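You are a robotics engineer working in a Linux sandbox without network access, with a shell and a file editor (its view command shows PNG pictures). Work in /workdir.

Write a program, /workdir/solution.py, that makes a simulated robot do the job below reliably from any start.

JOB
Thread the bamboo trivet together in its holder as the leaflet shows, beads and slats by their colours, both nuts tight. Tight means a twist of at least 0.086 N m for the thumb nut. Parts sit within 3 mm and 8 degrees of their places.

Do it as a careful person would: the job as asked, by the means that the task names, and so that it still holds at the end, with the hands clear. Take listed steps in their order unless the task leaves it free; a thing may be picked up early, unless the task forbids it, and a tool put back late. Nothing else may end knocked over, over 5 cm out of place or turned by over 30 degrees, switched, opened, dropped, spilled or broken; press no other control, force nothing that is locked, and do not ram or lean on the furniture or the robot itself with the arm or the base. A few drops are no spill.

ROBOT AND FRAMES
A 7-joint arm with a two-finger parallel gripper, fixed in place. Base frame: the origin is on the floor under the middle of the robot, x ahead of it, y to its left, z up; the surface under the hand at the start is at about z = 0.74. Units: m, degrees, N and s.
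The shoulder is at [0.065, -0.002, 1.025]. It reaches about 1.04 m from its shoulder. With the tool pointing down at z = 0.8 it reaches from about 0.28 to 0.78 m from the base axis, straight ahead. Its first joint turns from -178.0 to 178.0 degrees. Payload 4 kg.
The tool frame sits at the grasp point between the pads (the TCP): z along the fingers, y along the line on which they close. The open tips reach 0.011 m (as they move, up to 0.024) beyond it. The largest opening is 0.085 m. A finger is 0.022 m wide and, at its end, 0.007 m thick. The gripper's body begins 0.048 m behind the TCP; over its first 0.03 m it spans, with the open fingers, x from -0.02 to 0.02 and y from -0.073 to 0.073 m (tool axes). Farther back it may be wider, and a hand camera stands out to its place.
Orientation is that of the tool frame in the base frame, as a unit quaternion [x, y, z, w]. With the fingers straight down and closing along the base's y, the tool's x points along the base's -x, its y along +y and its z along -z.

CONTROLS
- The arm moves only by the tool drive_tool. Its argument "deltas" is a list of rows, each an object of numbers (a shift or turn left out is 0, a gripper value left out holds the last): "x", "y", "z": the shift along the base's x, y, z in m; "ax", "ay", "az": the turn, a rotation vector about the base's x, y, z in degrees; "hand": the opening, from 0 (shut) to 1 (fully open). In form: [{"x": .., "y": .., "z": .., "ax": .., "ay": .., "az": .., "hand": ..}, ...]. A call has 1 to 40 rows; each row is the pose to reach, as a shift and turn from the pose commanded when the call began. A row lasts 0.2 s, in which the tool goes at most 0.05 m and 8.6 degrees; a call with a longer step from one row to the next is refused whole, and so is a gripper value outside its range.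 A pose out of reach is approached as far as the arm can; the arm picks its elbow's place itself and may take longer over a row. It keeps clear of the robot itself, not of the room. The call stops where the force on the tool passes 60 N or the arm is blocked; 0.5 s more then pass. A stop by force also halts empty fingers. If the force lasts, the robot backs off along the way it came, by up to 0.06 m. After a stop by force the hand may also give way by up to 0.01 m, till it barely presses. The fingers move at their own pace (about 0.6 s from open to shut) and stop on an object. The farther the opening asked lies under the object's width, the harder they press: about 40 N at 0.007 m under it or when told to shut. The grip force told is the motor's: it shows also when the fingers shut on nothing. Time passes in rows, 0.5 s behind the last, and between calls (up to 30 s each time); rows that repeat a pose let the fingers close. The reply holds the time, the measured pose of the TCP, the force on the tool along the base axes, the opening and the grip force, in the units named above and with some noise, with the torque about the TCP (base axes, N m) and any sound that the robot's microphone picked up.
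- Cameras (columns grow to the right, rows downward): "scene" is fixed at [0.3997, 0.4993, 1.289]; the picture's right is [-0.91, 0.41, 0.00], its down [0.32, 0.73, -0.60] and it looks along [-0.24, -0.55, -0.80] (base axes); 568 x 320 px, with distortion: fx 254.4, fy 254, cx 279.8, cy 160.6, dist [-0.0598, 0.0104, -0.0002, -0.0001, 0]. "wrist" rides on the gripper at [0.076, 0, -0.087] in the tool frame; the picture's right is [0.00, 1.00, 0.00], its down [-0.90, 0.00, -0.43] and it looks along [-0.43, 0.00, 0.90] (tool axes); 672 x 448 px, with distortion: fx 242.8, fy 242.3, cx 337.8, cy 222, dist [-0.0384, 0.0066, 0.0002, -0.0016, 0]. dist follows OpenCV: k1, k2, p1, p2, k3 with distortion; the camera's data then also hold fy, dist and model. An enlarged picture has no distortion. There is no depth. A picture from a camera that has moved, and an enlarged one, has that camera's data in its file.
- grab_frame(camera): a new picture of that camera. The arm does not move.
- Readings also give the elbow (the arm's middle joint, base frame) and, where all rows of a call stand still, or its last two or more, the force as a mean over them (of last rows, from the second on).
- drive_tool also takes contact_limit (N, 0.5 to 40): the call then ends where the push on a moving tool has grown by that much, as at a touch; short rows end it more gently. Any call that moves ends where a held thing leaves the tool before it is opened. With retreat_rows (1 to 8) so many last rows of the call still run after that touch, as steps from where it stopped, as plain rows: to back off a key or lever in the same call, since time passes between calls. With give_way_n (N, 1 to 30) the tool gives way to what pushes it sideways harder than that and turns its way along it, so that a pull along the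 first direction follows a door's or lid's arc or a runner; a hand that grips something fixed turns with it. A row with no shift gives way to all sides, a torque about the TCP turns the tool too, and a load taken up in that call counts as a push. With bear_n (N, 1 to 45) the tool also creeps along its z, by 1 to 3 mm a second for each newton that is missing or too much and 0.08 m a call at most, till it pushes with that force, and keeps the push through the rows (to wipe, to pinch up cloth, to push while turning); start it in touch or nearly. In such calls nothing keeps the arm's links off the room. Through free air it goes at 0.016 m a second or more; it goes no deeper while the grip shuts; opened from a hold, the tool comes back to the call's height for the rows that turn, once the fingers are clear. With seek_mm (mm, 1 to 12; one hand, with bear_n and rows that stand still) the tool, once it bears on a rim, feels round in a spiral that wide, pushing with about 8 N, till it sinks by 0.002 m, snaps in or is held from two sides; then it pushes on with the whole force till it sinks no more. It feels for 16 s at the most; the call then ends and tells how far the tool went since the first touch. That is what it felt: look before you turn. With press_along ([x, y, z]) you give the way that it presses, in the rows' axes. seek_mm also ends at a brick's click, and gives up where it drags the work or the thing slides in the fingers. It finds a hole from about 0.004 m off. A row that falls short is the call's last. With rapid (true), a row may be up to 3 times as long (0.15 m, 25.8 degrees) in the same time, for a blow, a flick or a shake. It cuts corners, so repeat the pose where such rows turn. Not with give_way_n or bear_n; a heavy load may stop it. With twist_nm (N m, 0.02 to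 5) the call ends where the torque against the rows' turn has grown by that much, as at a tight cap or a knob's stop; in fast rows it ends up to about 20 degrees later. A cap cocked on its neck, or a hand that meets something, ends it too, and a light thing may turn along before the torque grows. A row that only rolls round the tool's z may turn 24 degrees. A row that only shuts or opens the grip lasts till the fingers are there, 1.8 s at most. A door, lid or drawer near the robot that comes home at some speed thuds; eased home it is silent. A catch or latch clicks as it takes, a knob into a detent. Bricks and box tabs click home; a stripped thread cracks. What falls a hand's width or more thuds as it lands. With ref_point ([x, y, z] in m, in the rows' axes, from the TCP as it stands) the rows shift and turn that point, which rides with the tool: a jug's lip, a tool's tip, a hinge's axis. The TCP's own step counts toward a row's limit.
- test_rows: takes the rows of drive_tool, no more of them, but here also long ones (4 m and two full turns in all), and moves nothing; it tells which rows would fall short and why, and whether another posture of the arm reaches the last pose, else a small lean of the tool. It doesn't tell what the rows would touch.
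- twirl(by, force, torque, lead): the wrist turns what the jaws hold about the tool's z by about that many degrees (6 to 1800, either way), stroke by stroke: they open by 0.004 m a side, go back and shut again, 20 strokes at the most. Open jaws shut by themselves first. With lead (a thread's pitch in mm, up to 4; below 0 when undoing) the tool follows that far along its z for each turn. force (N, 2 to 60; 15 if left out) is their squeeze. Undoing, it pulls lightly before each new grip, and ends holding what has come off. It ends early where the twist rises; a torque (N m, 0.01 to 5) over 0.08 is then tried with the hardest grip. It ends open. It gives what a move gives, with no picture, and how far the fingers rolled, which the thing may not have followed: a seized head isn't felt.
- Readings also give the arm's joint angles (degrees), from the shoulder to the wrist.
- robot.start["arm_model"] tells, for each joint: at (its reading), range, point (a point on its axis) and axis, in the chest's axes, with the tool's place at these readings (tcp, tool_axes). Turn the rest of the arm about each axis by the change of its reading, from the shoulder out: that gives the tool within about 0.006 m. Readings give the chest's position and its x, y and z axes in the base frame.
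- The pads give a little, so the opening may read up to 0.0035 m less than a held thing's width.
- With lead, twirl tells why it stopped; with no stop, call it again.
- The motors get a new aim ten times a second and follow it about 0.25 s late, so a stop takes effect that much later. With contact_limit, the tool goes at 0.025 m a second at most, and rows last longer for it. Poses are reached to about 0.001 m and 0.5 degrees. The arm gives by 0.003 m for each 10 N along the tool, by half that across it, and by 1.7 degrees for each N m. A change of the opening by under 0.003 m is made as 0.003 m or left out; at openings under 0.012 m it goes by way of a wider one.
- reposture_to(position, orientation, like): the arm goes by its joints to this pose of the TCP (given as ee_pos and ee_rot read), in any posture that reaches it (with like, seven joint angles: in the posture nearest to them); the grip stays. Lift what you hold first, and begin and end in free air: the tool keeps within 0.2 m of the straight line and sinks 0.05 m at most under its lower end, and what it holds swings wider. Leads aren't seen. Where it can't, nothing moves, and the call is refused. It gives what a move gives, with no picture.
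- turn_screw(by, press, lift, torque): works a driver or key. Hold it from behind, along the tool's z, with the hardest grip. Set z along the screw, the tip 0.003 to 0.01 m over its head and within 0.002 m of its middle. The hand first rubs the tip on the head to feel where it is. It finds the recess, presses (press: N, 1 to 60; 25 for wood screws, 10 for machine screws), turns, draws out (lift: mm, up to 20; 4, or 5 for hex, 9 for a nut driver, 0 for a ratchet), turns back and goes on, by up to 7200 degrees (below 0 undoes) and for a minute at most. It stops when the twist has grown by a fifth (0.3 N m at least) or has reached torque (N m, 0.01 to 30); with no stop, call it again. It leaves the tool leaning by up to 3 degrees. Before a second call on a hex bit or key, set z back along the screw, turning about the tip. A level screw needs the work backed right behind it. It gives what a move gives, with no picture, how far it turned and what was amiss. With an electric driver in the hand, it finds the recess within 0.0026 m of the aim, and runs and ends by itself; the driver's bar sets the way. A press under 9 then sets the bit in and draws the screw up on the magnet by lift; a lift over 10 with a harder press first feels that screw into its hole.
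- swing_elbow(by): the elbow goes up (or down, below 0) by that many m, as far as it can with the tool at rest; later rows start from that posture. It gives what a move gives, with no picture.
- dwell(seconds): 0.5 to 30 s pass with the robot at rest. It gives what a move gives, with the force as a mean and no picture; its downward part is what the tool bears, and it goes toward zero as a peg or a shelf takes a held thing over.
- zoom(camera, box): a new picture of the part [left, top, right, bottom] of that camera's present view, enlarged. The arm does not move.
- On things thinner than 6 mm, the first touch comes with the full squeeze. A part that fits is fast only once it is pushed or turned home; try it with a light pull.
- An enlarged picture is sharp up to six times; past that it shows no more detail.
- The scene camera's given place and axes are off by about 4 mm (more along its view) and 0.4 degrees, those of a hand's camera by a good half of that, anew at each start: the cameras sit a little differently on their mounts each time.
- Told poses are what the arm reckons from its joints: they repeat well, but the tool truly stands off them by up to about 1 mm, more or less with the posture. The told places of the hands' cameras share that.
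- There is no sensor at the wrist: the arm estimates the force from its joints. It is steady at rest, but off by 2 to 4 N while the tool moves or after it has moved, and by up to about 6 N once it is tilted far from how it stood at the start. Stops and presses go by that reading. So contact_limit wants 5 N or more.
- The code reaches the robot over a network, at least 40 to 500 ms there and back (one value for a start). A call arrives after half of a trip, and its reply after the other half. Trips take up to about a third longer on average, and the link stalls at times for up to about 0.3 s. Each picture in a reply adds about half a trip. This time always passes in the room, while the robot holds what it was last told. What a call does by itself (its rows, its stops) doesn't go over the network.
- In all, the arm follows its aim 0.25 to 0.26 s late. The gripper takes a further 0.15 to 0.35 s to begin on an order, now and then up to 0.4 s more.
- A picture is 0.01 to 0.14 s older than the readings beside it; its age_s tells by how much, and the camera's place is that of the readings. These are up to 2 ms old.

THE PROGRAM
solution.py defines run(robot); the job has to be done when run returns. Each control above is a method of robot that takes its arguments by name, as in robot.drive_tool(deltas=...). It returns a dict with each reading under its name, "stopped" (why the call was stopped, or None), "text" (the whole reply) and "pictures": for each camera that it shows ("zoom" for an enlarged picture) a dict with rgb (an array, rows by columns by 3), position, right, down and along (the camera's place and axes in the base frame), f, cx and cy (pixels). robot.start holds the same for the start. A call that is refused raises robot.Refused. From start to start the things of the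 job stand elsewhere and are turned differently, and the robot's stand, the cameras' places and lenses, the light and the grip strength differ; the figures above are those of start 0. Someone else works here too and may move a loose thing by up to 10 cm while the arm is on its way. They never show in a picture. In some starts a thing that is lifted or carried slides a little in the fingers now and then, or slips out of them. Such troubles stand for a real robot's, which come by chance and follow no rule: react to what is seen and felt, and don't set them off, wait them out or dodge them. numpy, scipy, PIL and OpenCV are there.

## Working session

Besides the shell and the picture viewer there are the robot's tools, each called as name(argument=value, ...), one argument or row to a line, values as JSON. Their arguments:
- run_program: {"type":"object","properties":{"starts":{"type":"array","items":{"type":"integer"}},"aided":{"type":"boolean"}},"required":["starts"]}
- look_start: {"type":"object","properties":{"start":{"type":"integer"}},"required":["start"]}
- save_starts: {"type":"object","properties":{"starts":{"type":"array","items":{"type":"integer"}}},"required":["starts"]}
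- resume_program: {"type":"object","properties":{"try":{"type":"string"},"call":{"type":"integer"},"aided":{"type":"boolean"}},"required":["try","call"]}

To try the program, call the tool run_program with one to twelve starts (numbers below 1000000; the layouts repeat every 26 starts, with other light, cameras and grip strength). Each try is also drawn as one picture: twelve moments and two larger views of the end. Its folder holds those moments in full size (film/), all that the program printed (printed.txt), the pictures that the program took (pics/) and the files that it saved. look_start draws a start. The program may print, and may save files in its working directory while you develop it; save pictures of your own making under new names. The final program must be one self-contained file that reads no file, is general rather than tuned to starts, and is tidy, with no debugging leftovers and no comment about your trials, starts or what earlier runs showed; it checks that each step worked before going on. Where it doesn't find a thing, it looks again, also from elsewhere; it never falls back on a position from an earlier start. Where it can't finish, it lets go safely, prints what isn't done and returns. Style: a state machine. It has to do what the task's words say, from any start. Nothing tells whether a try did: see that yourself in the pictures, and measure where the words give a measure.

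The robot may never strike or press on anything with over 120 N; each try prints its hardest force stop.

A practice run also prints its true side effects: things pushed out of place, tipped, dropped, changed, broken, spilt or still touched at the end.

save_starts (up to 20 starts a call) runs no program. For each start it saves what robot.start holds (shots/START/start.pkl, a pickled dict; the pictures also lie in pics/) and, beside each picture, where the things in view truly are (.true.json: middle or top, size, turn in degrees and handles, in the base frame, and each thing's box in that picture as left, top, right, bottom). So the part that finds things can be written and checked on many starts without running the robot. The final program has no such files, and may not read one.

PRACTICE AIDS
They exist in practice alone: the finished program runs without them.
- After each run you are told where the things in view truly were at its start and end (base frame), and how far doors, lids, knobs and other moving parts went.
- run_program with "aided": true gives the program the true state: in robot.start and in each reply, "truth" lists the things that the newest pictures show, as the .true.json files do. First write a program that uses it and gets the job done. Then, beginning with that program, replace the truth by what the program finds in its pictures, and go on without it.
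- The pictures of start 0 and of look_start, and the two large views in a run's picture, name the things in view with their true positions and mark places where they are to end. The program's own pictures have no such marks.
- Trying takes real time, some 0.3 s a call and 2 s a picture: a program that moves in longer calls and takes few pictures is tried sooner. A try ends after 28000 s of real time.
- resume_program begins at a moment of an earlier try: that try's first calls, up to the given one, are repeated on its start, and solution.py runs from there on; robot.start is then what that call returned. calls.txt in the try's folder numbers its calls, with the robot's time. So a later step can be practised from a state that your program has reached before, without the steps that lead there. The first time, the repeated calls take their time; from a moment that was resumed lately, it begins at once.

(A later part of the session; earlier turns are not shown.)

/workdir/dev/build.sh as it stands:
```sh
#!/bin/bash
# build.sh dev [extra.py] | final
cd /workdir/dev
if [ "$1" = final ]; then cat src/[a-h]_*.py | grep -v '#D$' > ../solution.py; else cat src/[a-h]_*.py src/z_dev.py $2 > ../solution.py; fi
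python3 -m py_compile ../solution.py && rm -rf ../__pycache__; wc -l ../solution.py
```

```bash
cd /workdir/dev; for s in 3111 3116 3121; do echo == $s; L=../runs/037_start$s/log.txt; grep -E "^WALL" $L | tail -1; n=$(grep -n -E "^WALL|^DROP" $L | tail -1 | cut -d: -f1); tail -n +$n $L | grep -E "^(DROP|close|again|chosen)" | cut -c1-120 | head -4;  grep "^frame \[" $L | tail -1 | grep -o -E "<(cream|black)[^>]*>" | sed 's/ bead//' | tr '\n' ' '; echo; done; echo; L=../runs/037_start3116/log.txt; n=$(grep -n "^parking <thumb" $L | head -1 | cut -d: -f1); sed -n "$((n-6)),$((n+24))p" $L | sed -E "s/q \[.*//; s/\[\('thumb.*//" | cut -c1-150
```

```text
== 3111
WALL <cream bead [842.0, 79.6, 747.0] t1 h95 s0.64>
<black [481.4, 213.4, 747.0] t0 h0 s0.79> <cream [842.3, 79.3, 747.0] t1 h93 s0.74> <cream [768.9, 171.1, 747.0] t1 h-1 s0.73> <cream [651.8, -120.6, 747.0] t0 h0 s0.65> <black [640.2, 180.1, 755.0] t0 h0 s0.63> <black [615.4, 126.1, 755.0] t0 h0 s0.62> <black [648.5, 121.1, 755.0] t0 h0 s0.60> 
== 3116
WALL <black bead [484.1, 82.6, 747.0] t1 h164 s0.71>
chosen <black bead [484.1, 82.6, 747.0] t1 h164 s0.71> [25. 20. -0.] 0.03576
close <black bead [482.7, 82.0, 747.0] t1 h164 s0.72>
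again <black bead [483.9, 82.3, 747.0] t1 h164 s0.72>
chosen <black bead [494.2, 72.9, 747.0] t0 h0 s0.37> [25. -0.  0.] 0.022
<black [548.5, 125.2, 755.0] t0 h0 s0.75> <cream [512.8, -68.3, 747.0] t0 h0 s0.75> <black [496.7, 279.0, 747.0] t0 h0 s0.69> <cream [717.7, 12.9, 747.0] t0 h0 s0.67> <black [494.1, 72.9, 747.0] t0 h0 s0.34> 
== 3121
WALL <cream bead [641.0, 180.2, 755.0] t0 h0 s0.34>
chosen <cream bead [641.0, 180.2, 755.0] t0 h0 s0.34> [97.24 -0.   -0.  ] 0.022
close
chosen <cream bead [370.4, 256.1, 747.0] t0 h0 s0.46> [-10.49  37.    -0.  ] 0.031
close
<black [758.8, 67.6, 747.0] t1 h111 s0.65> <black [612.8, 272.7, 747.0] t1 h108 s0.53> 

STATE TAKE 
  #33 63.8 drive 2 [391.0, 92.8, 789.6] [15.7, -38.3, -0.0] F [1.3, 1.2, 0.7] w 0.0311 0 
  #34 65.7 drive 6 [391.6, 93.2, 767.9] [15.7, -37.9, 0.3] F [0.5, 0.1, 0.7] w 0.0308 0.1 
  #35 67.3 drive 3 [391.6, 93.2, 768.1] [15.7, -37.9, 0.3] F [0.5, 0.1, 0.8] w 0.0148 32.9 
  #36 68.8 drive 4 [391.1, 92.6, 808.4] [15.7, -37.9, 0.3] F [0.0, -0.2, -0.5] w 0.0148 33.4 
STATE PARK 
parking <thumb nut [400.0, 105.3, 747.5] t1 h77 s1.00> [77.24 52.    0.  ]
  #37 69.9 drive 2 [391.4, 92.5, 844.9] [15.7, -37.8, -0.2] F [0.7, 0.0, 0.7] w 0.0148 32.9 
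  #38 74.2 drive 18 [395.7, 84.0, 845.5] [77.2, 52.0, -0.3] F [-1.0, 1.1, -2.6] w 0.0148 32.9 
  #39 75.5 drive 3 [395.2, 84.9, 805.2] [77.1, 52.0, -0.2] F [-0.5, -0.5, -2.1] w 0.0148 32.5 
  #40 78.5 drive 12 [395.0, 84.6, 765.4] [77.3, 52.1, -0.0] F [-0.4, 0.2, -1.8] w 0.0148 32.7 
  #41 80.2 drive 3 [395.1, 84.5, 765.6] [77.3, 52.2, 0.2] F [-0.4, 0.1, -2.1] w 0.0319 0.1 
  #42 81.6 drive 4 [394.7, 84.1, 805.6] [77.3, 52.2, 0.2] F [-0.4, 1.0, -1.6] w 0.0319 0.1 
STATE CHOOSE 
chosen <thumb nut [400.0, 105.3, 747.5] t1 h77 s1.00> [ 77.24 -38.    -0.  ] 0.031
STATE EXAMINE 
  #43 83.5 drive 6 [395.0, 84.0, 993.8] [77.3, 52.2, 0.2] F [-0.2, 0.2, -2.3] w 0.0319 0.1 
  #44 84.8 drive 3 [395.1, 84.1, 1038.9] [77.3, 52.2, 0.2] F [-0.1, 0.5, -2.3] w 0.0319 0.1 
  #45 88.5 repos 0 [394.8, 83.5, 1039.5] [77.2, 52.1, 0.0] F [-1.2, -0.8, -2.2] w 0.0319 0.1 
  #46 92.4 drive 15 [343.2, 177.6, 1038.8] [32.0, -20.3, -0.1] F [-0.4, -0.2, -0.6] w 0.04 0 
  #47 94.1 drive 5 [343.2, 177.2, 890.4] [32.0, -20.2, -0.1] F [-0.4, -0.6, 0.3] w 0.04 0.1 
  #48 zoom
close <thumb nut [392.9, 83.1, 746.5] t0 h0 s0.56>
STATE CHOOSE 
chosen <thumb nut [375.8, 152.1, 746.5] t0 h0 s0.68> [25.75 -0.   -0.  ] 0.031
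STATE APPROACH 
  #49 96.5 drive 4 [342.9, 177.2, 994.6] [32.5, -19.7, -0.0] F [-1.2, 0.3, 0.1] w 0.04 0.1 
  #50 97.7 drive 3 [342.9, 177.1, 1038.9] [32.5, -19.8, 0.1] F [-0.7, -0.8, 0.0] w 0.04 0.1 
  #51 104.9 repos 0 [343.0, 176.7, 1039.1] [32.2, -19.5, -0.0] F [0.0, 0.1, 0.7] w 0.04 0.1 
  #52 107 drive 5 [375.9, 152.0, 1039.2] [25.7, -0.1, 0.1] F [-0.8, 0.2, -0.8] w 0.0308 0 
  #53 109 drive 7 [375.7, 151.4, 805.9] [25.8, -0.2, -0.1] F [-1.1, 0.3, -0.8] w 0.0308 0 
```

```bash
cd /workdir/dev; python3 - <<'EOF'
import pickle
m=pickle.load(open('../runs/037_start3121/data.pkl','rb'))
ks=sorted([k for k in m if k[0]=='p'],key=lambda k:int(k[1:]))
seen={}
for k in ks:
    for t in m[k]['truth'] or []:
        if t['name']=='cream bead' and t['centre'][2]<.76: seen.setdefault(tuple(round(c,2) for c in t['centre']),[]).append(int(k[1:]))
for c,v in seen.items(): print(c,v[0],v[-1],len(v),end='; ')
print('leaflet',m['bench'][0][0])
EOF
L=../runs/037_start3121/log.txt; grep -E "^DROP|left the tool" $L | cut -c1-110; grep "^frame \[" ../runs/037_start3116/log.txt | tail -9 | grep -o -E "<black bead \[(48|49|50)[0-9.]*, [0-9]{2}\.[^>]*>" | sed 's/black bead//' | tr '\n' ' '
```

```text
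(0.68, 0.3, 0.75) 3 524 163; (0.81, 0.04, 0.75) 3 584 180; (0.71, 0.17, 0.76) 3 186 55; (0.67, 0.11, 0.76) 3 94 26; (0.68, 0.11, 0.76) 106 151 24; (0.68, 0.06, 0.75) 163 163 1; (0.69, 0.12, 0.76) 198 244 24; (0.67, 0.06, 0.75) 256 256 1; (0.57, 0.52, 0.75) 536 925 222; (0.72, 0.03, 0.75) 598 598 1; leaflet [0.90105053 0.31408218 0.8729422 ]
DROP cream bead [0.6659, 0.1066, 0.8765]
DROP cream bead [0.685, 0.1087, 0.8455]
DROP black bead [0.6546, 0.23, 0.898]
DROP black bead [0.6013, -0.0612, 0.9294]
  #466 838.7 drive 25 [709.0, 72.2, 846.4] [17.9, 0.8, 0.1] F [0.6, 0.3, 0.6] w 0 34.7 q [-7, 62, -41, 51, 36,
MISHAP stopped in row 18: the held thing left the tool; the commanded pose is now the measured one
DROP cream bead [0.6747, 0.3007, 0.8988]
< [492.4, 83.7, 747.0] t1 h10 s0.39> < [492.5, 83.0, 747.0] t1 h101 s0.69> < [493.7, 81.2, 747.0] t1 h98 s0.37> < [494.2, 72.9, 747.0] t0 h0 s0.37> < [492.3, 83.3, 747.0] t1 h10 s0.73> < [492.4, 83.1, 747.0] t1 h10 s0.36> < [492.4, 83.4, 747.0] t1 h101 s0.69> < [494.0, 81.3, 747.0] t1 h97 s0.41> < [494.1, 72.9, 747.0] t0 h0 s0.34> 
```

View /workdir/runs/037_start3121/film/11_1625s.png

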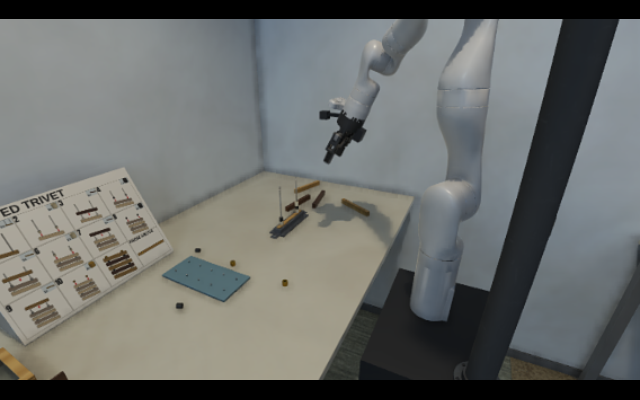

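```bash
cd /workdir/dev; ./build.sh final; grep -n "dbg\|#D" ../solution.py; awk 'length>116' ../solution.py; rm -rf src_038; cp -r src src_038; cp ../solution.py final_038.py; python3 - <<'EOF'
import ast,re
s=open('/workdir/solution.py').read();t=ast.parse(s)
names=[n.name for n in ast.walk(t) if isinstance(n,(ast.FunctionDef,ast.ClassDef))]+[x.id for n in t.body if isinstance(n,ast.Assign) for x in ast.walk(n.targets[0]) if isinstance(x,ast.Name)]
print('used once:',[n for n in names if len(re.findall(r'\b'+n+r'\b',s,re.I))<2])
EOF
```

```text
1602 ../solution.py
used once: ['__matmul__']
```

run_program(
  starts=[5212,5218,5220,5200,5201,5203,5206,5208,5211,5214,5217,5222],
  aided=false,
)

```text
start 5212: the program ran to its end; ended at 1360 s after 568 calls; force stops 0; side effects: none; picture: runs/038_start5212/film.png
truly, at the start (base frame, m): cream bead middle [0.7, 0.155, 0.747], turned 160.0 degrees; cream bead middle [0.602, 0.147, 0.755], turned 110.0 degrees; dark slat middle [0.54, -0.46, 0.75], turned -82.0 degrees; black bead middle [0.518, 0.095, 0.747], turned 164.0 degrees; black bead middle [0.494, 0.183, 0.755], turned -23.0 degrees; pale slat middle [0.35, -0.258, 0.75], turned 128.0 degrees; cream bead middle [0.56, 0.189, 0.755], turned 10.0 degrees; cream bead middle [0.68, 0.076, 0.747], turned 18.0 degrees; dark slat middle [0.489, -0.446, 0.75], turned -82.0 degrees; black bead middle [0.483, 0.272, 0.755], turned 121.0 degrees; black bead middle [0.453, 0.178, 0.755], turned 148.0 degrees; pale slat middle [0.638, -0.399, 0.75], turned 81.0 degrees; thumb nut middle [0.414, 0.313, 0.747], turned 21.0 degrees; thumb nut middle [0.375, 0.192, 0.747], turned 140.0 degrees; bead board middle [0.504, 0.206, 0.747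], turned -113.0 degrees
truly, at the end (base frame, m): cream bead middle [0.541, -0.17, 0.773], turned 153.0 degrees; dark slat middle [0.541, -0.225, 0.858], turned -90.0 degrees; black bead middle [0.541, -0.279, 0.807], turned 157.0 degrees; black bead middle [0.541, -0.17, 0.875], turned -22.0 degrees; pale slat middle [0.541, -0.224, 0.824], turned 90.0 degrees; cream bead middle [0.541, -0.17, 0.841], turned 53.0 degrees; cream bead middle [0.541, -0.279, 0.841], turned 29.0 degrees; dark slat middle [0.541, -0.224, 0.79], turned -90.0 degrees; black bead middle [0.541, -0.28, 0.875], turned 87.0 degrees; black bead middle [0.54, -0.169, 0.807], turned 83.0 degrees; pale slat middle [0.541, -0.225, 0.892], turned 90.0 degrees; thumb nut middle [0.54, -0.17, 0.908], turned -142.0 degrees; thumb nut middle [0.54, -0.28, 0.908], turned 107.0 degrees; trivet frame middle [0.54, -0.225, 0.827], turned -90.0 degrees
align: stopped in row 7: the held thing left the tool; the commanded pose is now the measured one
check: the cream bead is not on the rods
The trivet is threaded and both nuts are tight.

start 5218: the program ran to its end; ended at 1423 s after 548 calls; force stops 1, the hardest at 60 N; side effects: none; picture: runs/038_start5218/film.png
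truly, at the start (base frame, m): cream bead middle [0.719, 0.207, 0.747], turned -31.0 degrees; dark slat middle [0.671, -0.342, 0.75], turned -108.0 degrees; black bead middle [0.52, 0.184, 0.755], turned 29.0 degrees; black bead middle [0.534, 0.124, 0.755], turned 103.0 degrees; pale slat middle [0.426, -0.415, 0.75], turned -88.0 degrees; cream bead middle [0.593, 0.15, 0.755], turned 0.0 degrees; cream bead middle [0.572, 0.108, 0.755], turned -118.0 degrees; dark slat middle [0.544, -0.428, 0.75], turned 62.0 degrees; black bead middle [0.496, 0.214, 0.755], turned -19.0 degrees; black bead middle [0.474, 0.045, 0.747], turned -60.0 degrees; pale slat middle [0.78, -0.454, 0.75], turned 178.0 degrees; thumb nut middle [0.454, 0.229, 0.754], turned -19.0 degrees; thumb nut middle [0.453, -0.061, 0.746], turned 71.0 degrees; bead board middle [0.531, 0.176, 0.747], turned -109.0 degrees
truly, at the end (base frame, m): cream bead middle [0.54, -0.17, 0.773], turned -49.0 degrees; cream bead middle [0.54, -0.28, 0.841], turned -66.0 degrees; dark slat middle [0.54, -0.226, 0.79], turned -90.0 degrees; black bead middle [0.54, -0.171, 0.807], turned 9.0 degrees; black bead middle [0.54, -0.28, 0.875], turned 67.0 degrees; pale slat middle [0.54, -0.225, 0.824], turned -90.0 degrees; cream bead middle [0.54, -0.171, 0.841], turned -128.0 degrees; dark slat middle [0.54, -0.225, 0.858], turned 89.0 degrees; black bead middle [0.541, -0.171, 0.875], turned -47.0 degrees; black bead middle [0.54, -0.28, 0.807], turned -23.0 degrees; pale slat middle [0.54, -0.226, 0.892], turned 89.0 degrees; thumb nut middle [0.54, -0.28, 0.908], turned -62.0 degrees; thumb nut middle [0.54, -0.17, 0.908], turned -5.0 degrees; trivet frame middle [0.54, -0.225, 0.827], turned -90.0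 degrees
tighten: the nut has not come tight
align: stopped in row 5: the held thing left the tool; the commanded pose is now the measured one
check: the thumb nut is not on the rods
The trivet is threaded and both nuts are tight.

start 5220: the program ran to its end; ended at 1460 s after 511 calls; force stops 0; side effects: none; picture: runs/038_start5220/film.png
truly, at the start (base frame, m): cream bead middle [0.776, 0.252, 0.747], turned 141.0 degrees; dark slat middle [0.595, -0.439, 0.75], turned 116.0 degrees; black bead middle [0.613, 0.27, 0.755], turned 150.0 degrees; pale slat middle [0.373, -0.273, 0.75], turned 70.0 degrees; cream bead middle [0.688, 0.225, 0.755], turned -90.0 degrees; cream bead middle [0.55, 0.027, 0.747], turned -133.0 degrees; dark slat middle [0.714, -0.387, 0.75], turned -64.0 degrees; black bead middle [0.579, 0.242, 0.755], turned -112.0 degrees; black bead middle [0.677, -0.048, 0.747], turned -122.0 degrees; pale slat middle [0.792, -0.218, 0.75], turned 112.0 degrees; thumb nut middle [0.491, 0.28, 0.748], turned 91.0 degrees; thumb nut middle [0.494, 0.012, 0.746], turned 40.0 degrees
truly, at the end (base frame, m): cream bead middle [0.59, -0.12, 0.773], turned 114.0 degrees; cream bead middle [0.59, -0.12, 0.841], turned -36.0 degrees; dark slat middle [0.59, -0.175, 0.79], turned 90.0 degrees; black bead middle [0.59, -0.12, 0.807], turned 112.0 degrees; black bead middle [0.59, -0.229, 0.875], turned -175.0 degrees; pale slat middle [0.59, -0.175, 0.824], turned 90.0 degrees; cream bead middle [0.59, -0.229, 0.841], turned -112.0 degrees; dark slat middle [0.59, -0.175, 0.858], turned -90.0 degrees; black bead middle [0.59, -0.12, 0.875], turned -130.0 degrees; black bead middle [0.591, -0.23, 0.807], turned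 -114.0 degrees; pale slat middle [0.59, -0.175, 0.892], turned 90.0 degrees; thumb nut middle [0.59, -0.12, 0.908], turned 175.0 degrees; thumb nut middle [0.59, -0.23, 0.908], turned 24.0 degrees; trivet frame middle [0.59, -0.175, 0.827], turned -90.0 degrees
align: stopped in row 15: the held thing left the tool; the commanded pose is now the measured one
check: the thumb nut is not on the rods
The trivet is threaded and both nuts are tight.

start 5200: the program ran to its end; ended at 1394 s after 544 calls; force stops 0; side effects: none; picture: runs/038_start5200/film.png
truly, at the start (base frame, m): cream bead middle [0.741, 0.215, 0.747], turned 143.0 degrees; dark slat middle [0.541, -0.372, 0.75], turned -104.0 degrees; black bead middle [0.571, 0.273, 0.746], turned -6.0 degrees; black bead middle [0.586, 0.046, 0.747], turned -147.0 degrees; pale slat middle [0.45, -0.285, 0.75], turned -109.0 degrees; cream bead middle [0.51, 0.326, 0.747], turned 146.0 degrees; dark slat middle [0.68, -0.484, 0.75], turned -101.0 degrees; black bead middle [0.545, 0.23, 0.755], turned 0.0 degrees; pale slat middle [0.761, -0.357, 0.75], turned 165.0 degrees; thumb nut middle [0.503, 0.215, 0.754], turned -119.0 degrees; thumb nut middle [0.473, 0.141, 0.748], turned 162.0 degrees; bead board middle [0.59, 0.205, 0.747], turned -90.0 degrees; short divider middle [0.509, 0.665, 0.764], turned -90.0 degrees
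truly, at the end (base frame, m): cream bead middle [0.54, -0.119, 0.773], turned 120.0 degrees; cream bead middle [0.54, -0.23, 0.773], turned -29.0 degrees; dark slat middle [0.54, -0.175, 0.79], turned -90.0 degrees; black bead middle [0.54, -0.12, 0.875], turned -34.0 degrees; black bead middle [0.54, -0.12, 0.807], turned -160.0 degrees; pale slat middle [0.54, -0.174, 0.824], turned -90.0 degrees; cream bead middle [0.54, -0.229, 0.841], turned 111.0 degrees; cream bead middle [0.54, -0.12, 0.841], turned -96.0 degrees; dark slat middle [0.54, -0.174, 0.858], turned -90.0 degrees; black bead middle [0.54, -0.229, 0.875], turned -21.0 degrees; black bead middle [0.54, -0.229, 0.807], turned 76.0 degrees; pale slat middle [0.54, -0.175, 0.892], turned 90.0 degrees; thumb nut middle [0.54, -0.23, 0.908], turned 141.0 degrees; thumb nut middle [0.54, -0.12, 0.908], turned -69.0 degrees; trivet frame middle [0.54, -0.175, 0.827], turned -90.0 degrees
align: stopped in row 4: the held thing left the tool; the commanded pose is now the measured one
check: the dark slat is not on the rods
The trivet is threaded and both nuts are tight.

start 5201: the program ran to its end; ended at 1088 s after 547 calls; force stops 0; side effects: none; picture: runs/038_start5201/film.png
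truly, at the start (base frame, m): cream bead middle [0.68, 0.305, 0.747], turned -29.0 degrees; dark slat middle [0.586, -0.464, 0.75], turned -80.0 degrees; black bead middle [0.71, 0.26, 0.747], turned 62.0 degrees; pale slat middle [0.418, -0.453, 0.75], turned 151.0 degrees; cream bead middle [0.712, 0.167, 0.755], turned 64.0 degrees; dark slat middle [0.647, -0.389, 0.75], turned -98.0 degrees; black bead middle [0.66, 0.234, 0.747], turned -78.0 degrees; black bead middle [0.595, 0.13, 0.755], turned 0.0 degrees; pale slat middle [0.697, -0.568, 0.75], turned -107.0 degrees; thumb nut middle [0.405, 0.095, 0.746], turned -123.0 degrees; thumb nut middle [0.598, 0.041, 0.746], turned 137.0 degrees
truly, at the end (base frame, m): cream bead middle [0.591, -0.28, 0.841], turned -59.0 degrees; cream bead middle [0.59, -0.17, 0.841], turned -68.0 degrees; dark slat middle [0.59, -0.224, 0.79], turned -90.0 degrees; black bead middle [0.71, 0.26, 0.747], turned 62.0 degrees; black bead middle [0.59, -0.169, 0.807], turned -18.0 degrees; pale slat middle [0.591, -0.224, 0.824], turned 90.0 degrees; dark slat middle [0.573, -0.393, 0.819], turned -33.0 degrees; black bead middle [0.66, 0.234, 0.747], turned -78.0 degrees; black bead middle [0.59, -0.279, 0.807], turned -20.0 degrees; pale slat middle [0.697, -0.568, 0.75], turned -107.0 degrees; thumb nut middle [0.405, 0.095, 0.746], turned -123.0 degrees; thumb nut middle [0.598, 0.041, 0.746], turned 137.0 degrees; trivet frame middle [0.59, -0.225, 0.827], turned -90.0 degrees
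take: the fingers did not close on the dark slat alone
choose: no dark slat was found within reach
choose: no dark slat was found within reach
approach: no dark slat shows where one was seen
choose: no dark slat was found within reach
choose: no dark slat was found within reach
choose: no dark slat was found within reach
choose: no dark slat was found within reach
approach: no dark slat shows where one was seen
choose: no dark slat was found within reach
choose: no dark slat was found within reach
choose: no dark slat was found within reach
Not done: dark slat, black bead, black bead, pale slat, thumb nut, thumb nut.

start 5203: the program ran to its end; ended at 1313 s after 564 calls; force stops 0; side effects: none; picture: runs/038_start5203/film.png
truly, at the start (base frame, m): dark slat middle [0.597, -0.53, 0.75], turned -126.0 degrees; black bead middle [0.696, 0.116, 0.747], turned -21.0 degrees; black bead middle [0.577, -0.035, 0.755], turned 173.0 degrees; pale slat middle [0.379, -0.438, 0.75], turned 143.0 degrees; cream bead middle [0.641, 0.187, 0.747], turned 139.0 degrees; dark slat middle [0.643, -0.297, 0.75], turned 78.0 degrees; black bead middle [0.574, 0.105, 0.747], turned -143.0 degrees; black bead middle [0.547, -0.037, 0.755], turned -179.0 degrees; pale slat middle [0.752, -0.431, 0.75], turned -104.0 degrees; thumb nut middle [0.357, 0.056, 0.746], turned 45.0 degrees; thumb nut middle [0.341, -0.027, 0.746], turned 154.0 degrees
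truly, at the end (base frame, m): cream bead middle [0.54, -0.22, 0.841], turned -135.0 degrees; dark slat middle [0.54, -0.275, 0.858], turned -90.0 degrees; black bead middle [0.541, -0.33, 0.875], turned -22.0 degrees; black bead middle [0.54, -0.329, 0.807], turned 176.0 degrees; pale slat middle [0.54, -0.274, 0.824], turned -90.0 degrees; cream bead middle [0.54, -0.22, 0.773], turned 113.0 degrees; cream bead middle [0.54, -0.329, 0.841], turned -70.0 degrees; dark slat middle [0.54, -0.274, 0.79], turned 90.0 degrees; black bead middle [0.54, -0.22, 0.875], turned -157.0 degrees; black bead middle [0.54, -0.22, 0.807], turned 172.0 degrees; pale slat middle [0.54, -0.275, 0.892], turned 90.0 degrees; thumb nut middle [0.54, -0.33, 0.908], turned 0.0 degrees; thumb nut middle [0.54, -0.22, 0.908], turned 121.0 degrees; trivet frame middle [0.54, -0.275, 0.827], turned -90.0 degrees
align: stopped in row 6: the held thing left the tool; the commanded pose is now the measured one
check: the pale slat is not on the rods
The trivet is threaded and both nuts are tight.

start 5206: the program ran to its end; ended at 1312 s after 509 calls; force stops 0; side effects: none; picture: runs/038_start5206/film.png
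truly, at the start (base frame, m): cream bead middle [0.813, -0.033, 0.747], turned 83.0 degrees; dark slat middle [0.707, -0.544, 0.75], turned -97.0 degrees; black bead middle [0.601, 0.199, 0.755], turned 107.0 degrees; black bead middle [0.665, -0.043, 0.747], turned -97.0 degrees; pale slat middle [0.589, -0.488, 0.75], turned 82.0 degrees; cream bead middle [0.695, 0.188, 0.755], turned -53.0 degrees; cream bead middle [0.669, 0.101, 0.755], turned 112.0 degrees; dark slat middle [0.712, -0.309, 0.75], turned 175.0 degrees; black bead middle [0.567, 0.149, 0.755], turned -5.0 degrees; black bead middle [0.596, -0.099, 0.747], turned -25.0 degrees; pale slat middle [0.874, -0.463, 0.75], turned -20.0 degrees; thumb nut middle [0.425, -0.003, 0.746], turned 9.0 degrees; thumb nut middle [0.653, -0.12, 0.746], turned -11.0 degrees; bead board middle [0.621, 0.144, 0.747], turned -92.0 degrees; trivet frame middle [0.59, -0.275, 0.827], turned -90.0 degrees
truly, at the end (base frame, m): cream bead middle [0.591, -0.33, 0.841], turned 68.0 degrees; cream bead middle [0.59, -0.221, 0.841], turned 85.0 degrees; dark slat middle [0.59, -0.276, 0.858], turned -90.0 degrees; black bead middle [0.59, -0.221, 0.875], turned 85.0 degrees; black bead middle [0.59, -0.33, 0.807], turned -93.0 degrees; pale slat middle [0.591, -0.276, 0.892], turned 90.0 degrees; dark slat middle [0.59, -0.276, 0.79], turned 90.0 degrees; black bead middle [0.591, -0.33, 0.875], turned -22.0 degrees; black bead middle [0.59, -0.221, 0.807], turned -18.0 degrees; pale slat middle [0.591, -0.275, 0.824], turned -90.0 degrees; thumb nut middle [0.59, -0.33, 0.908], turned -27.0 degrees; thumb nut middle [0.59, -0.22, 0.908], turned -38.0 degrees; trivet frame middle [0.59, -0.275, 0.827], turned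 -90.0 degrees
The trivet is threaded and both nuts are tight.

start 5208: the program ran to its end; ended at 956 s after 527 calls; force stops 0; side effects: none; picture: runs/038_start5208/film.png
truly, at the start (base frame, m): cream bead middle [0.648, 0.299, 0.747], turned 104.0 degrees; cream bead middle [0.855, 0.029, 0.747], turned 178.0 degrees; dark slat middle [0.436, -0.34, 0.75], turned -72.0 degrees; black bead middle [0.696, 0.237, 0.747], turned -8.0 degrees; black bead middle [0.574, 0.019, 0.747], turned 56.0 degrees; pale slat middle [0.508, -0.532, 0.75], turned 49.0 degrees; cream bead middle [0.603, 0.275, 0.747], turned -58.0 degrees; dark slat middle [0.643, -0.278, 0.75], turned -106.0 degrees; black bead middle [0.648, 0.235, 0.747], turned 53.0 degrees; black bead middle [0.545, 0.13, 0.755], turned 0.0 degrees; pale slat middle [0.784, -0.431, 0.75], turned 35.0 degrees; thumb nut middle [0.45, 0.07, 0.746], turned 113.0 degrees; thumb nut middle [0.504, 0.084, 0.747], turned -177.0 degrees; bead board middle [0.59, 0.155, 0.747], turned -90.0 degrees
truly, at the end (base frame, m): cream bead middle [0.54, -0.17, 0.773], turned 73.0 degrees; cream bead middle [0.539, -0.17, 0.841], turned 175.0 degrees; dark slat middle [0.45, -0.349, 0.819], turned -11.0 degrees; black bead middle [0.696, 0.237, 0.747], turned -8.0 degrees; black bead middle [0.54, -0.28, 0.807], turned 57.0 degrees; pale slat middle [0.54, -0.224, 0.824], turned 90.0 degrees; cream bead middle [0.54, -0.28, 0.773], turned -83.0 degrees; cream bead middle [0.54, -0.28, 0.841], turned -51.0 degrees; dark slat middle [0.54, -0.225, 0.79], turned -90.0 degrees; black bead middle [0.539, -0.17, 0.807], turned 22.0 degrees; black bead middle [0.545, 0.13, 0.755],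 turned 0.0 degrees; pale slat middle [0.784, -0.431, 0.75], turned 35.0 degrees; thumb nut middle [0.45, 0.07, 0.746], turned 113.0 degrees; thumb nut middle [0.504, 0.084, 0.747], turned -177.0 degrees; trivet frame middle [0.54, -0.225, 0.827], turned -90.0 degrees
approach: no dark slat shows where one was seen
approach: no dark slat shows where one was seen
approach: no dark slat shows where one was seen
choose: no dark slat was found within reach
choose: no dark slat was found within reach
choose: no dark slat was found within reach
choose: no dark slat was found within reach
choose: no dark slat was found within reach
choose: no dark slat was found within reach
choose: no dark slat was found within reach
choose: no dark slat was found within reach
choose: no dark slat was found within reach
Not done: dark slat, black bead, black bead, pale slat, thumb nut, thumb nut.

start 5211: the program ran to its end; ended at 1381 s after 782 calls; force stops 0; side effects: none; picture: runs/038_start5211/film.png
truly, at the start (base frame, m): cream bead middle [0.711, 0.219, 0.747], turned 159.0 degrees; cream bead middle [0.685, -0.049, 0.747], turned 126.0 degrees; dark slat middle [0.595, -0.51, 0.75], turned -90.0 degrees; black bead middle [0.641, 0.189, 0.746], turned -178.0 degrees; black bead middle [0.765, -0.099, 0.747], turned 104.0 degrees; pale slat middle [0.408, -0.414, 0.75], turned -24.0 degrees; cream bead middle [0.68, 0.17, 0.755], turned 116.0 degrees; cream bead middle [0.704, 0.083, 0.755], turned -168.0 degrees; dark slat middle [0.642, -0.545, 0.75], turned 83.0 degrees; black bead middle [0.582, 0.115, 0.755], turned -39.0 degrees; black bead middle [0.578, 0.077, 0.755], turned -45.0 degrees; pale slat middle [0.785, -0.507, 0.75], turned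 -61.0 degrees; thumb nut middle [0.562, 0.031, 0.746], turned -178.0 degrees; thumb nut middle [0.406, -0.077, 0.746], turned -172.0 degrees; bead board middle [0.644, 0.119, 0.747], turned -91.0 degrees; trivet frame middle [0.59, -0.275, 0.827], turned -90.0 degrees
truly, at the end (base frame, m): cream bead middle [0.59, -0.22, 0.84], turned 141.0 degrees; cream bead middle [0.59, -0.329, 0.84], turned 130.0 degrees; dark slat middle [0.591, -0.274, 0.857], turned -90.0 degrees; black bead middle [0.59, -0.219, 0.874], turned 79.0 degrees; black bead middle [0.59, -0.329, 0.807], turned 112.0 degrees; pale slat middle [0.59, -0.274, 0.824], turned -90.0 degrees; cream bead middle [0.59, -0.33, 0.773], turned 106.0 degrees; cream bead middle [0.59, -0.22, 0.773], turned -173.0 degrees; dark slat middle [0.59, -0.274, 0.79], turned 90.0 degrees; black bead middle [0.59, -0.22, 0.807], turned -55.0 degrees; black bead middle [0.59, -0.329, 0.874], turned -56.0 degrees; pale slat middle [0.785, -0.507, 0.75], turned -61.0 degrees; thumb nut middle [0.562, 0.031, 0.746], turned -178.0 degrees; thumb nut middle [0.406, -0.077, 0.746], turned -172.0 degrees; trivet frame middle [0.59, -0.275, 0.827], turned -90.0 degrees
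Not done: pale slat, thumb nut, thumb nut.

start 5214: the program ran to its end; ended at 1112 s after 414 calls; force stops 0; side effects: none; picture: runs/038_start5214/film.png
truly, at the start (base frame, m): cream bead middle [0.705, 0.377, 0.747], turned 170.0 degrees; cream bead middle [0.713, 0.182, 0.746], turned 176.0 degrees; dark slat middle [0.543, -0.372, 0.75], turned -15.0 degrees; black bead middle [0.612, 0.309, 0.755], turned 113.0 degrees; black bead middle [0.64, 0.23, 0.755], turned 0.0 degrees; pale slat middle [0.457, -0.179, 0.75], turned -98.0 degrees; cream bead middle [0.649, 0.376, 0.747], turned 45.0 degrees; cream bead middle [0.69, 0.098, 0.747], turned 144.0 degrees; dark slat middle [0.775, -0.258, 0.75], turned -74.0 degrees; black bead middle [0.443, 0.328, 0.747], turned 99.0 degrees; black bead middle [0.578, 0.247, 0.755], turned 170.0 degrees; pale slat middle [0.669, -0.17, 0.75], turned 64.0 degrees; thumb nut middle [0.361, 0.234, 0.746], turned -143.0 degrees; thumb nut middle [0.381, 0.17, 0.746], turned 89.0 degrees; bead board middle [0.64, 0.255, 0.747], turned -90.0 degrees
truly, at the end (base frame, m): cream bead middle [0.591, -0.179, 0.841], turned 142.0 degrees; cream bead middle [0.59, -0.07, 0.841], turned -112.0 degrees; dark slat middle [0.59, -0.125, 0.79], turned -90.0 degrees; black bead middle [0.59, -0.07, 0.875], turned 82.0 degrees; black bead middle [0.591, -0.18, 0.875], turned -22.0 degrees; pale slat middle [0.59, -0.125, 0.892], turned -90.0 degrees; cream bead middle [0.59, -0.07, 0.773], turned 21.0 degrees; cream bead middle [0.59, -0.18, 0.773], turned 138.0 degrees; dark slat middle [0.59, -0.125, 0.858], turned -90.0 degrees; black bead middle [0.59, -0.179, 0.807], turned 64.0 degrees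; black bead middle [0.59, -0.069, 0.807], turned 148.0 degrees; pale slat middle [0.59, -0.125, 0.824], turned -89.0 degrees; thumb nut middle [0.59, -0.18, 0.908], turned 134.0 degrees; thumb nut middle [0.59, -0.07, 0.908], turned 25.0 degrees; trivet frame middle [0.59, -0.125, 0.827], turned -90.0 degrees
The trivet is threaded and both nuts are tight.

start 5217: the program ran to its end; ended at 1383 s after 525 calls; force stops 0; side effects: none; picture: runs/038_start5217/film.png
truly, at the start (base frame, m): cream bead middle [0.769, 0.172, 0.746], turned -92.0 degrees; dark slat middle [0.546, -0.419, 0.75], turned -90.0 degrees; black bead middle [0.64, 0.18, 0.755], turned 0.0 degrees; pale slat middle [0.37, -0.409, 0.75], turned -159.0 degrees; cream bead middle [0.659, 0.281, 0.747], turned -102.0 degrees; cream bead middle [0.752, 0.135, 0.755], turned -159.0 degrees; dark slat middle [0.635, -0.442, 0.75], turned -96.0 degrees; pale slat middle [0.739, -0.333, 0.75], turned -74.0 degrees; thumb nut middle [0.653, 0.235, 0.746], turned -58.0 degrees; thumb nut middle [0.457, -0.011, 0.746], turned -153.0 degrees
truly, at the end (base frame, m): cream bead middle [0.589, -0.171, 0.841], turned -66.0 degrees; cream bead middle [0.59, -0.28, 0.841], turned -51.0 degrees; dark slat middle [0.59, -0.226, 0.79], turned -90.0 degrees; black bead middle [0.59, -0.171, 0.807], turned -20.0 degrees; black bead middle [0.59, -0.171, 0.875], turned -95.0 degrees; pale slat middle [0.59, -0.226, 0.824], turned 90.0 degrees; cream bead middle [0.589, -0.17, 0.773], turned -123.0 degrees; cream bead middle [0.59, -0.281, 0.773], turned -175.0 degrees; dark slat middle [0.59, -0.225, 0.858], turned -90.0 degrees; black bead middle [0.59, -0.28, 0.875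], turned 55.0 degrees; black bead middle [0.59, -0.28, 0.807], turned -157.0 degrees; pale slat middle [0.59, -0.226, 0.892], turned -90.0 degrees; thumb nut middle [0.59, -0.28, 0.908], turned -116.0 degrees; thumb nut middle [0.59, -0.17, 0.908], turned -159.0 degrees; trivet frame middle [0.59, -0.225, 0.827], turned -90.0 degrees
align: stopped in row 3: the held thing left the tool; the commanded pose is now the measured one
check: the cream bead is not on the rods
The trivet is threaded and both nuts are tight.

start 5222: the program ran to its end; ended at 1163 s after 451 calls; force stops 0; side effects: none; picture: runs/038_start5222/film.png
truly, at the start (base frame, m): cream bead middle [0.609, 0.271, 0.747], turned -150.0 degrees; dark slat middle [0.569, -0.458, 0.75], turned -81.0 degrees; black bead middle [0.496, 0.279, 0.747], turned 129.0 degrees; pale slat middle [0.341, -0.352, 0.75], turned 107.0 degrees; cream bead middle [0.512, -0.069, 0.747], turned 103.0 degrees; dark slat middle [0.611, -0.243, 0.75], turned -64.0 degrees; pale slat middle [0.741, -0.346, 0.75], turned 119.0 degrees; thumb nut middle [0.376, 0.152, 0.746], turned 126.0 degrees; thumb nut middle [0.381, 0.09, 0.746], turned 80.0 degrees; short divider middle [0.509, 0.615, 0.764], turned -90.0 degrees
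truly, at the end (base frame, m): cream bead middle [0.54, -0.17, 0.773], turned -173.0 degrees; cream bead middle [0.54, -0.17, 0.841], turned -142.0 degrees; dark slat middle [0.54, -0.225, 0.79], turned -90.0 degrees; black bead middle [0.54, -0.17, 0.807], turned 98.0 degrees; black bead middle [0.54, -0.28, 0.807], turned 174.0 degrees; pale slat middle [0.54, -0.225, 0.824], turned 90.0 degrees; cream bead middle [0.541, -0.28, 0.773], turned 122.0 degrees; cream bead middle [0.54, -0.28, 0.841], turned 133.0 degrees; dark slat middle [0.54, -0.225, 0.858], turned -90.0 degrees; black bead middle [0.54, -0.17, 0.875], turned -150.0 degrees; black bead middle [0.54, -0.28, 0.875], turned -55.0 degrees; pale slat middle [0.54, -0.225, 0.892], turned 90.0 degrees; thumb nut middle [0.54, -0.17, 0.908], turned 110.0 degrees; thumb nut middle [0.54, -0.28, 0.908], turned 60.0 degrees; trivet frame middle [0.54, -0.225, 0.827], turned -90.0 degrees
choose: no thumb nut was found within reach
The trivet is threaded and both nuts are tight.
```

```bash
cd /workdir; ls; ls dev dev/src; wc -l dev/src/*; ls tries 2>/dev/null | tail -30
```

```text
dev
pics
runs
shots
solution.py
start0
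dev:
a.png
b.png
build.sh
data.py
e1.py
e2.py
e3.py
e4.py
e5.py
e6.py
ed.py
ev.py
final_031.py
final_038.py
held.py
known.pkl
layouts.png
leaflets.png
lg.py
m.py
mk.py
mkknown.py
mounts.pkl
parks.py
r.py
r1.py
s1.py
s2.py
s3.py
s4.py
s5.py
s6.py
scenes0.png
scenes1.png
scenes2.png
sheet032.png
slatcol.pkl
slips.py
src
src_021
src_026
src_027pre
src_028
src_030
src_031
src_036
src_038
stats.py
survey.py
survey2.py
t1.py
t10.py
t11.py
t12.py
t13.py
t14.py
t15.py
t16.py
t17.py
t18.py
t19.py
t2.py
t20.py
t21.py
t22.py
t23.py
t24.py
t25.py
t26.py
t27.py
t28.py
t29.py
t3.py
t30.py
t31.py
t32.py
t33.py
t34.py
t35.py
t36.py
t4.py
t5.py
t6.py
t7.py
t8.py
t9.py
wrists0.png
wrists1.png
wrists2.png
xlib.py

dev/src:
a_head.py
b_outline.py
c_view.py
d_find.py
e_arm.py
f_plan.py
g_job.py
z_dev.py
  160 dev/src/a_head.py
  115 dev/src/b_outline.py
  168 dev/src/c_view.py
  251 dev/src/d_find.py
  192 dev/src/e_arm.py
  208 dev/src/f_plan.py
  527 dev/src/g_job.py
   42 dev/src/z_dev.py
 1663 total
```

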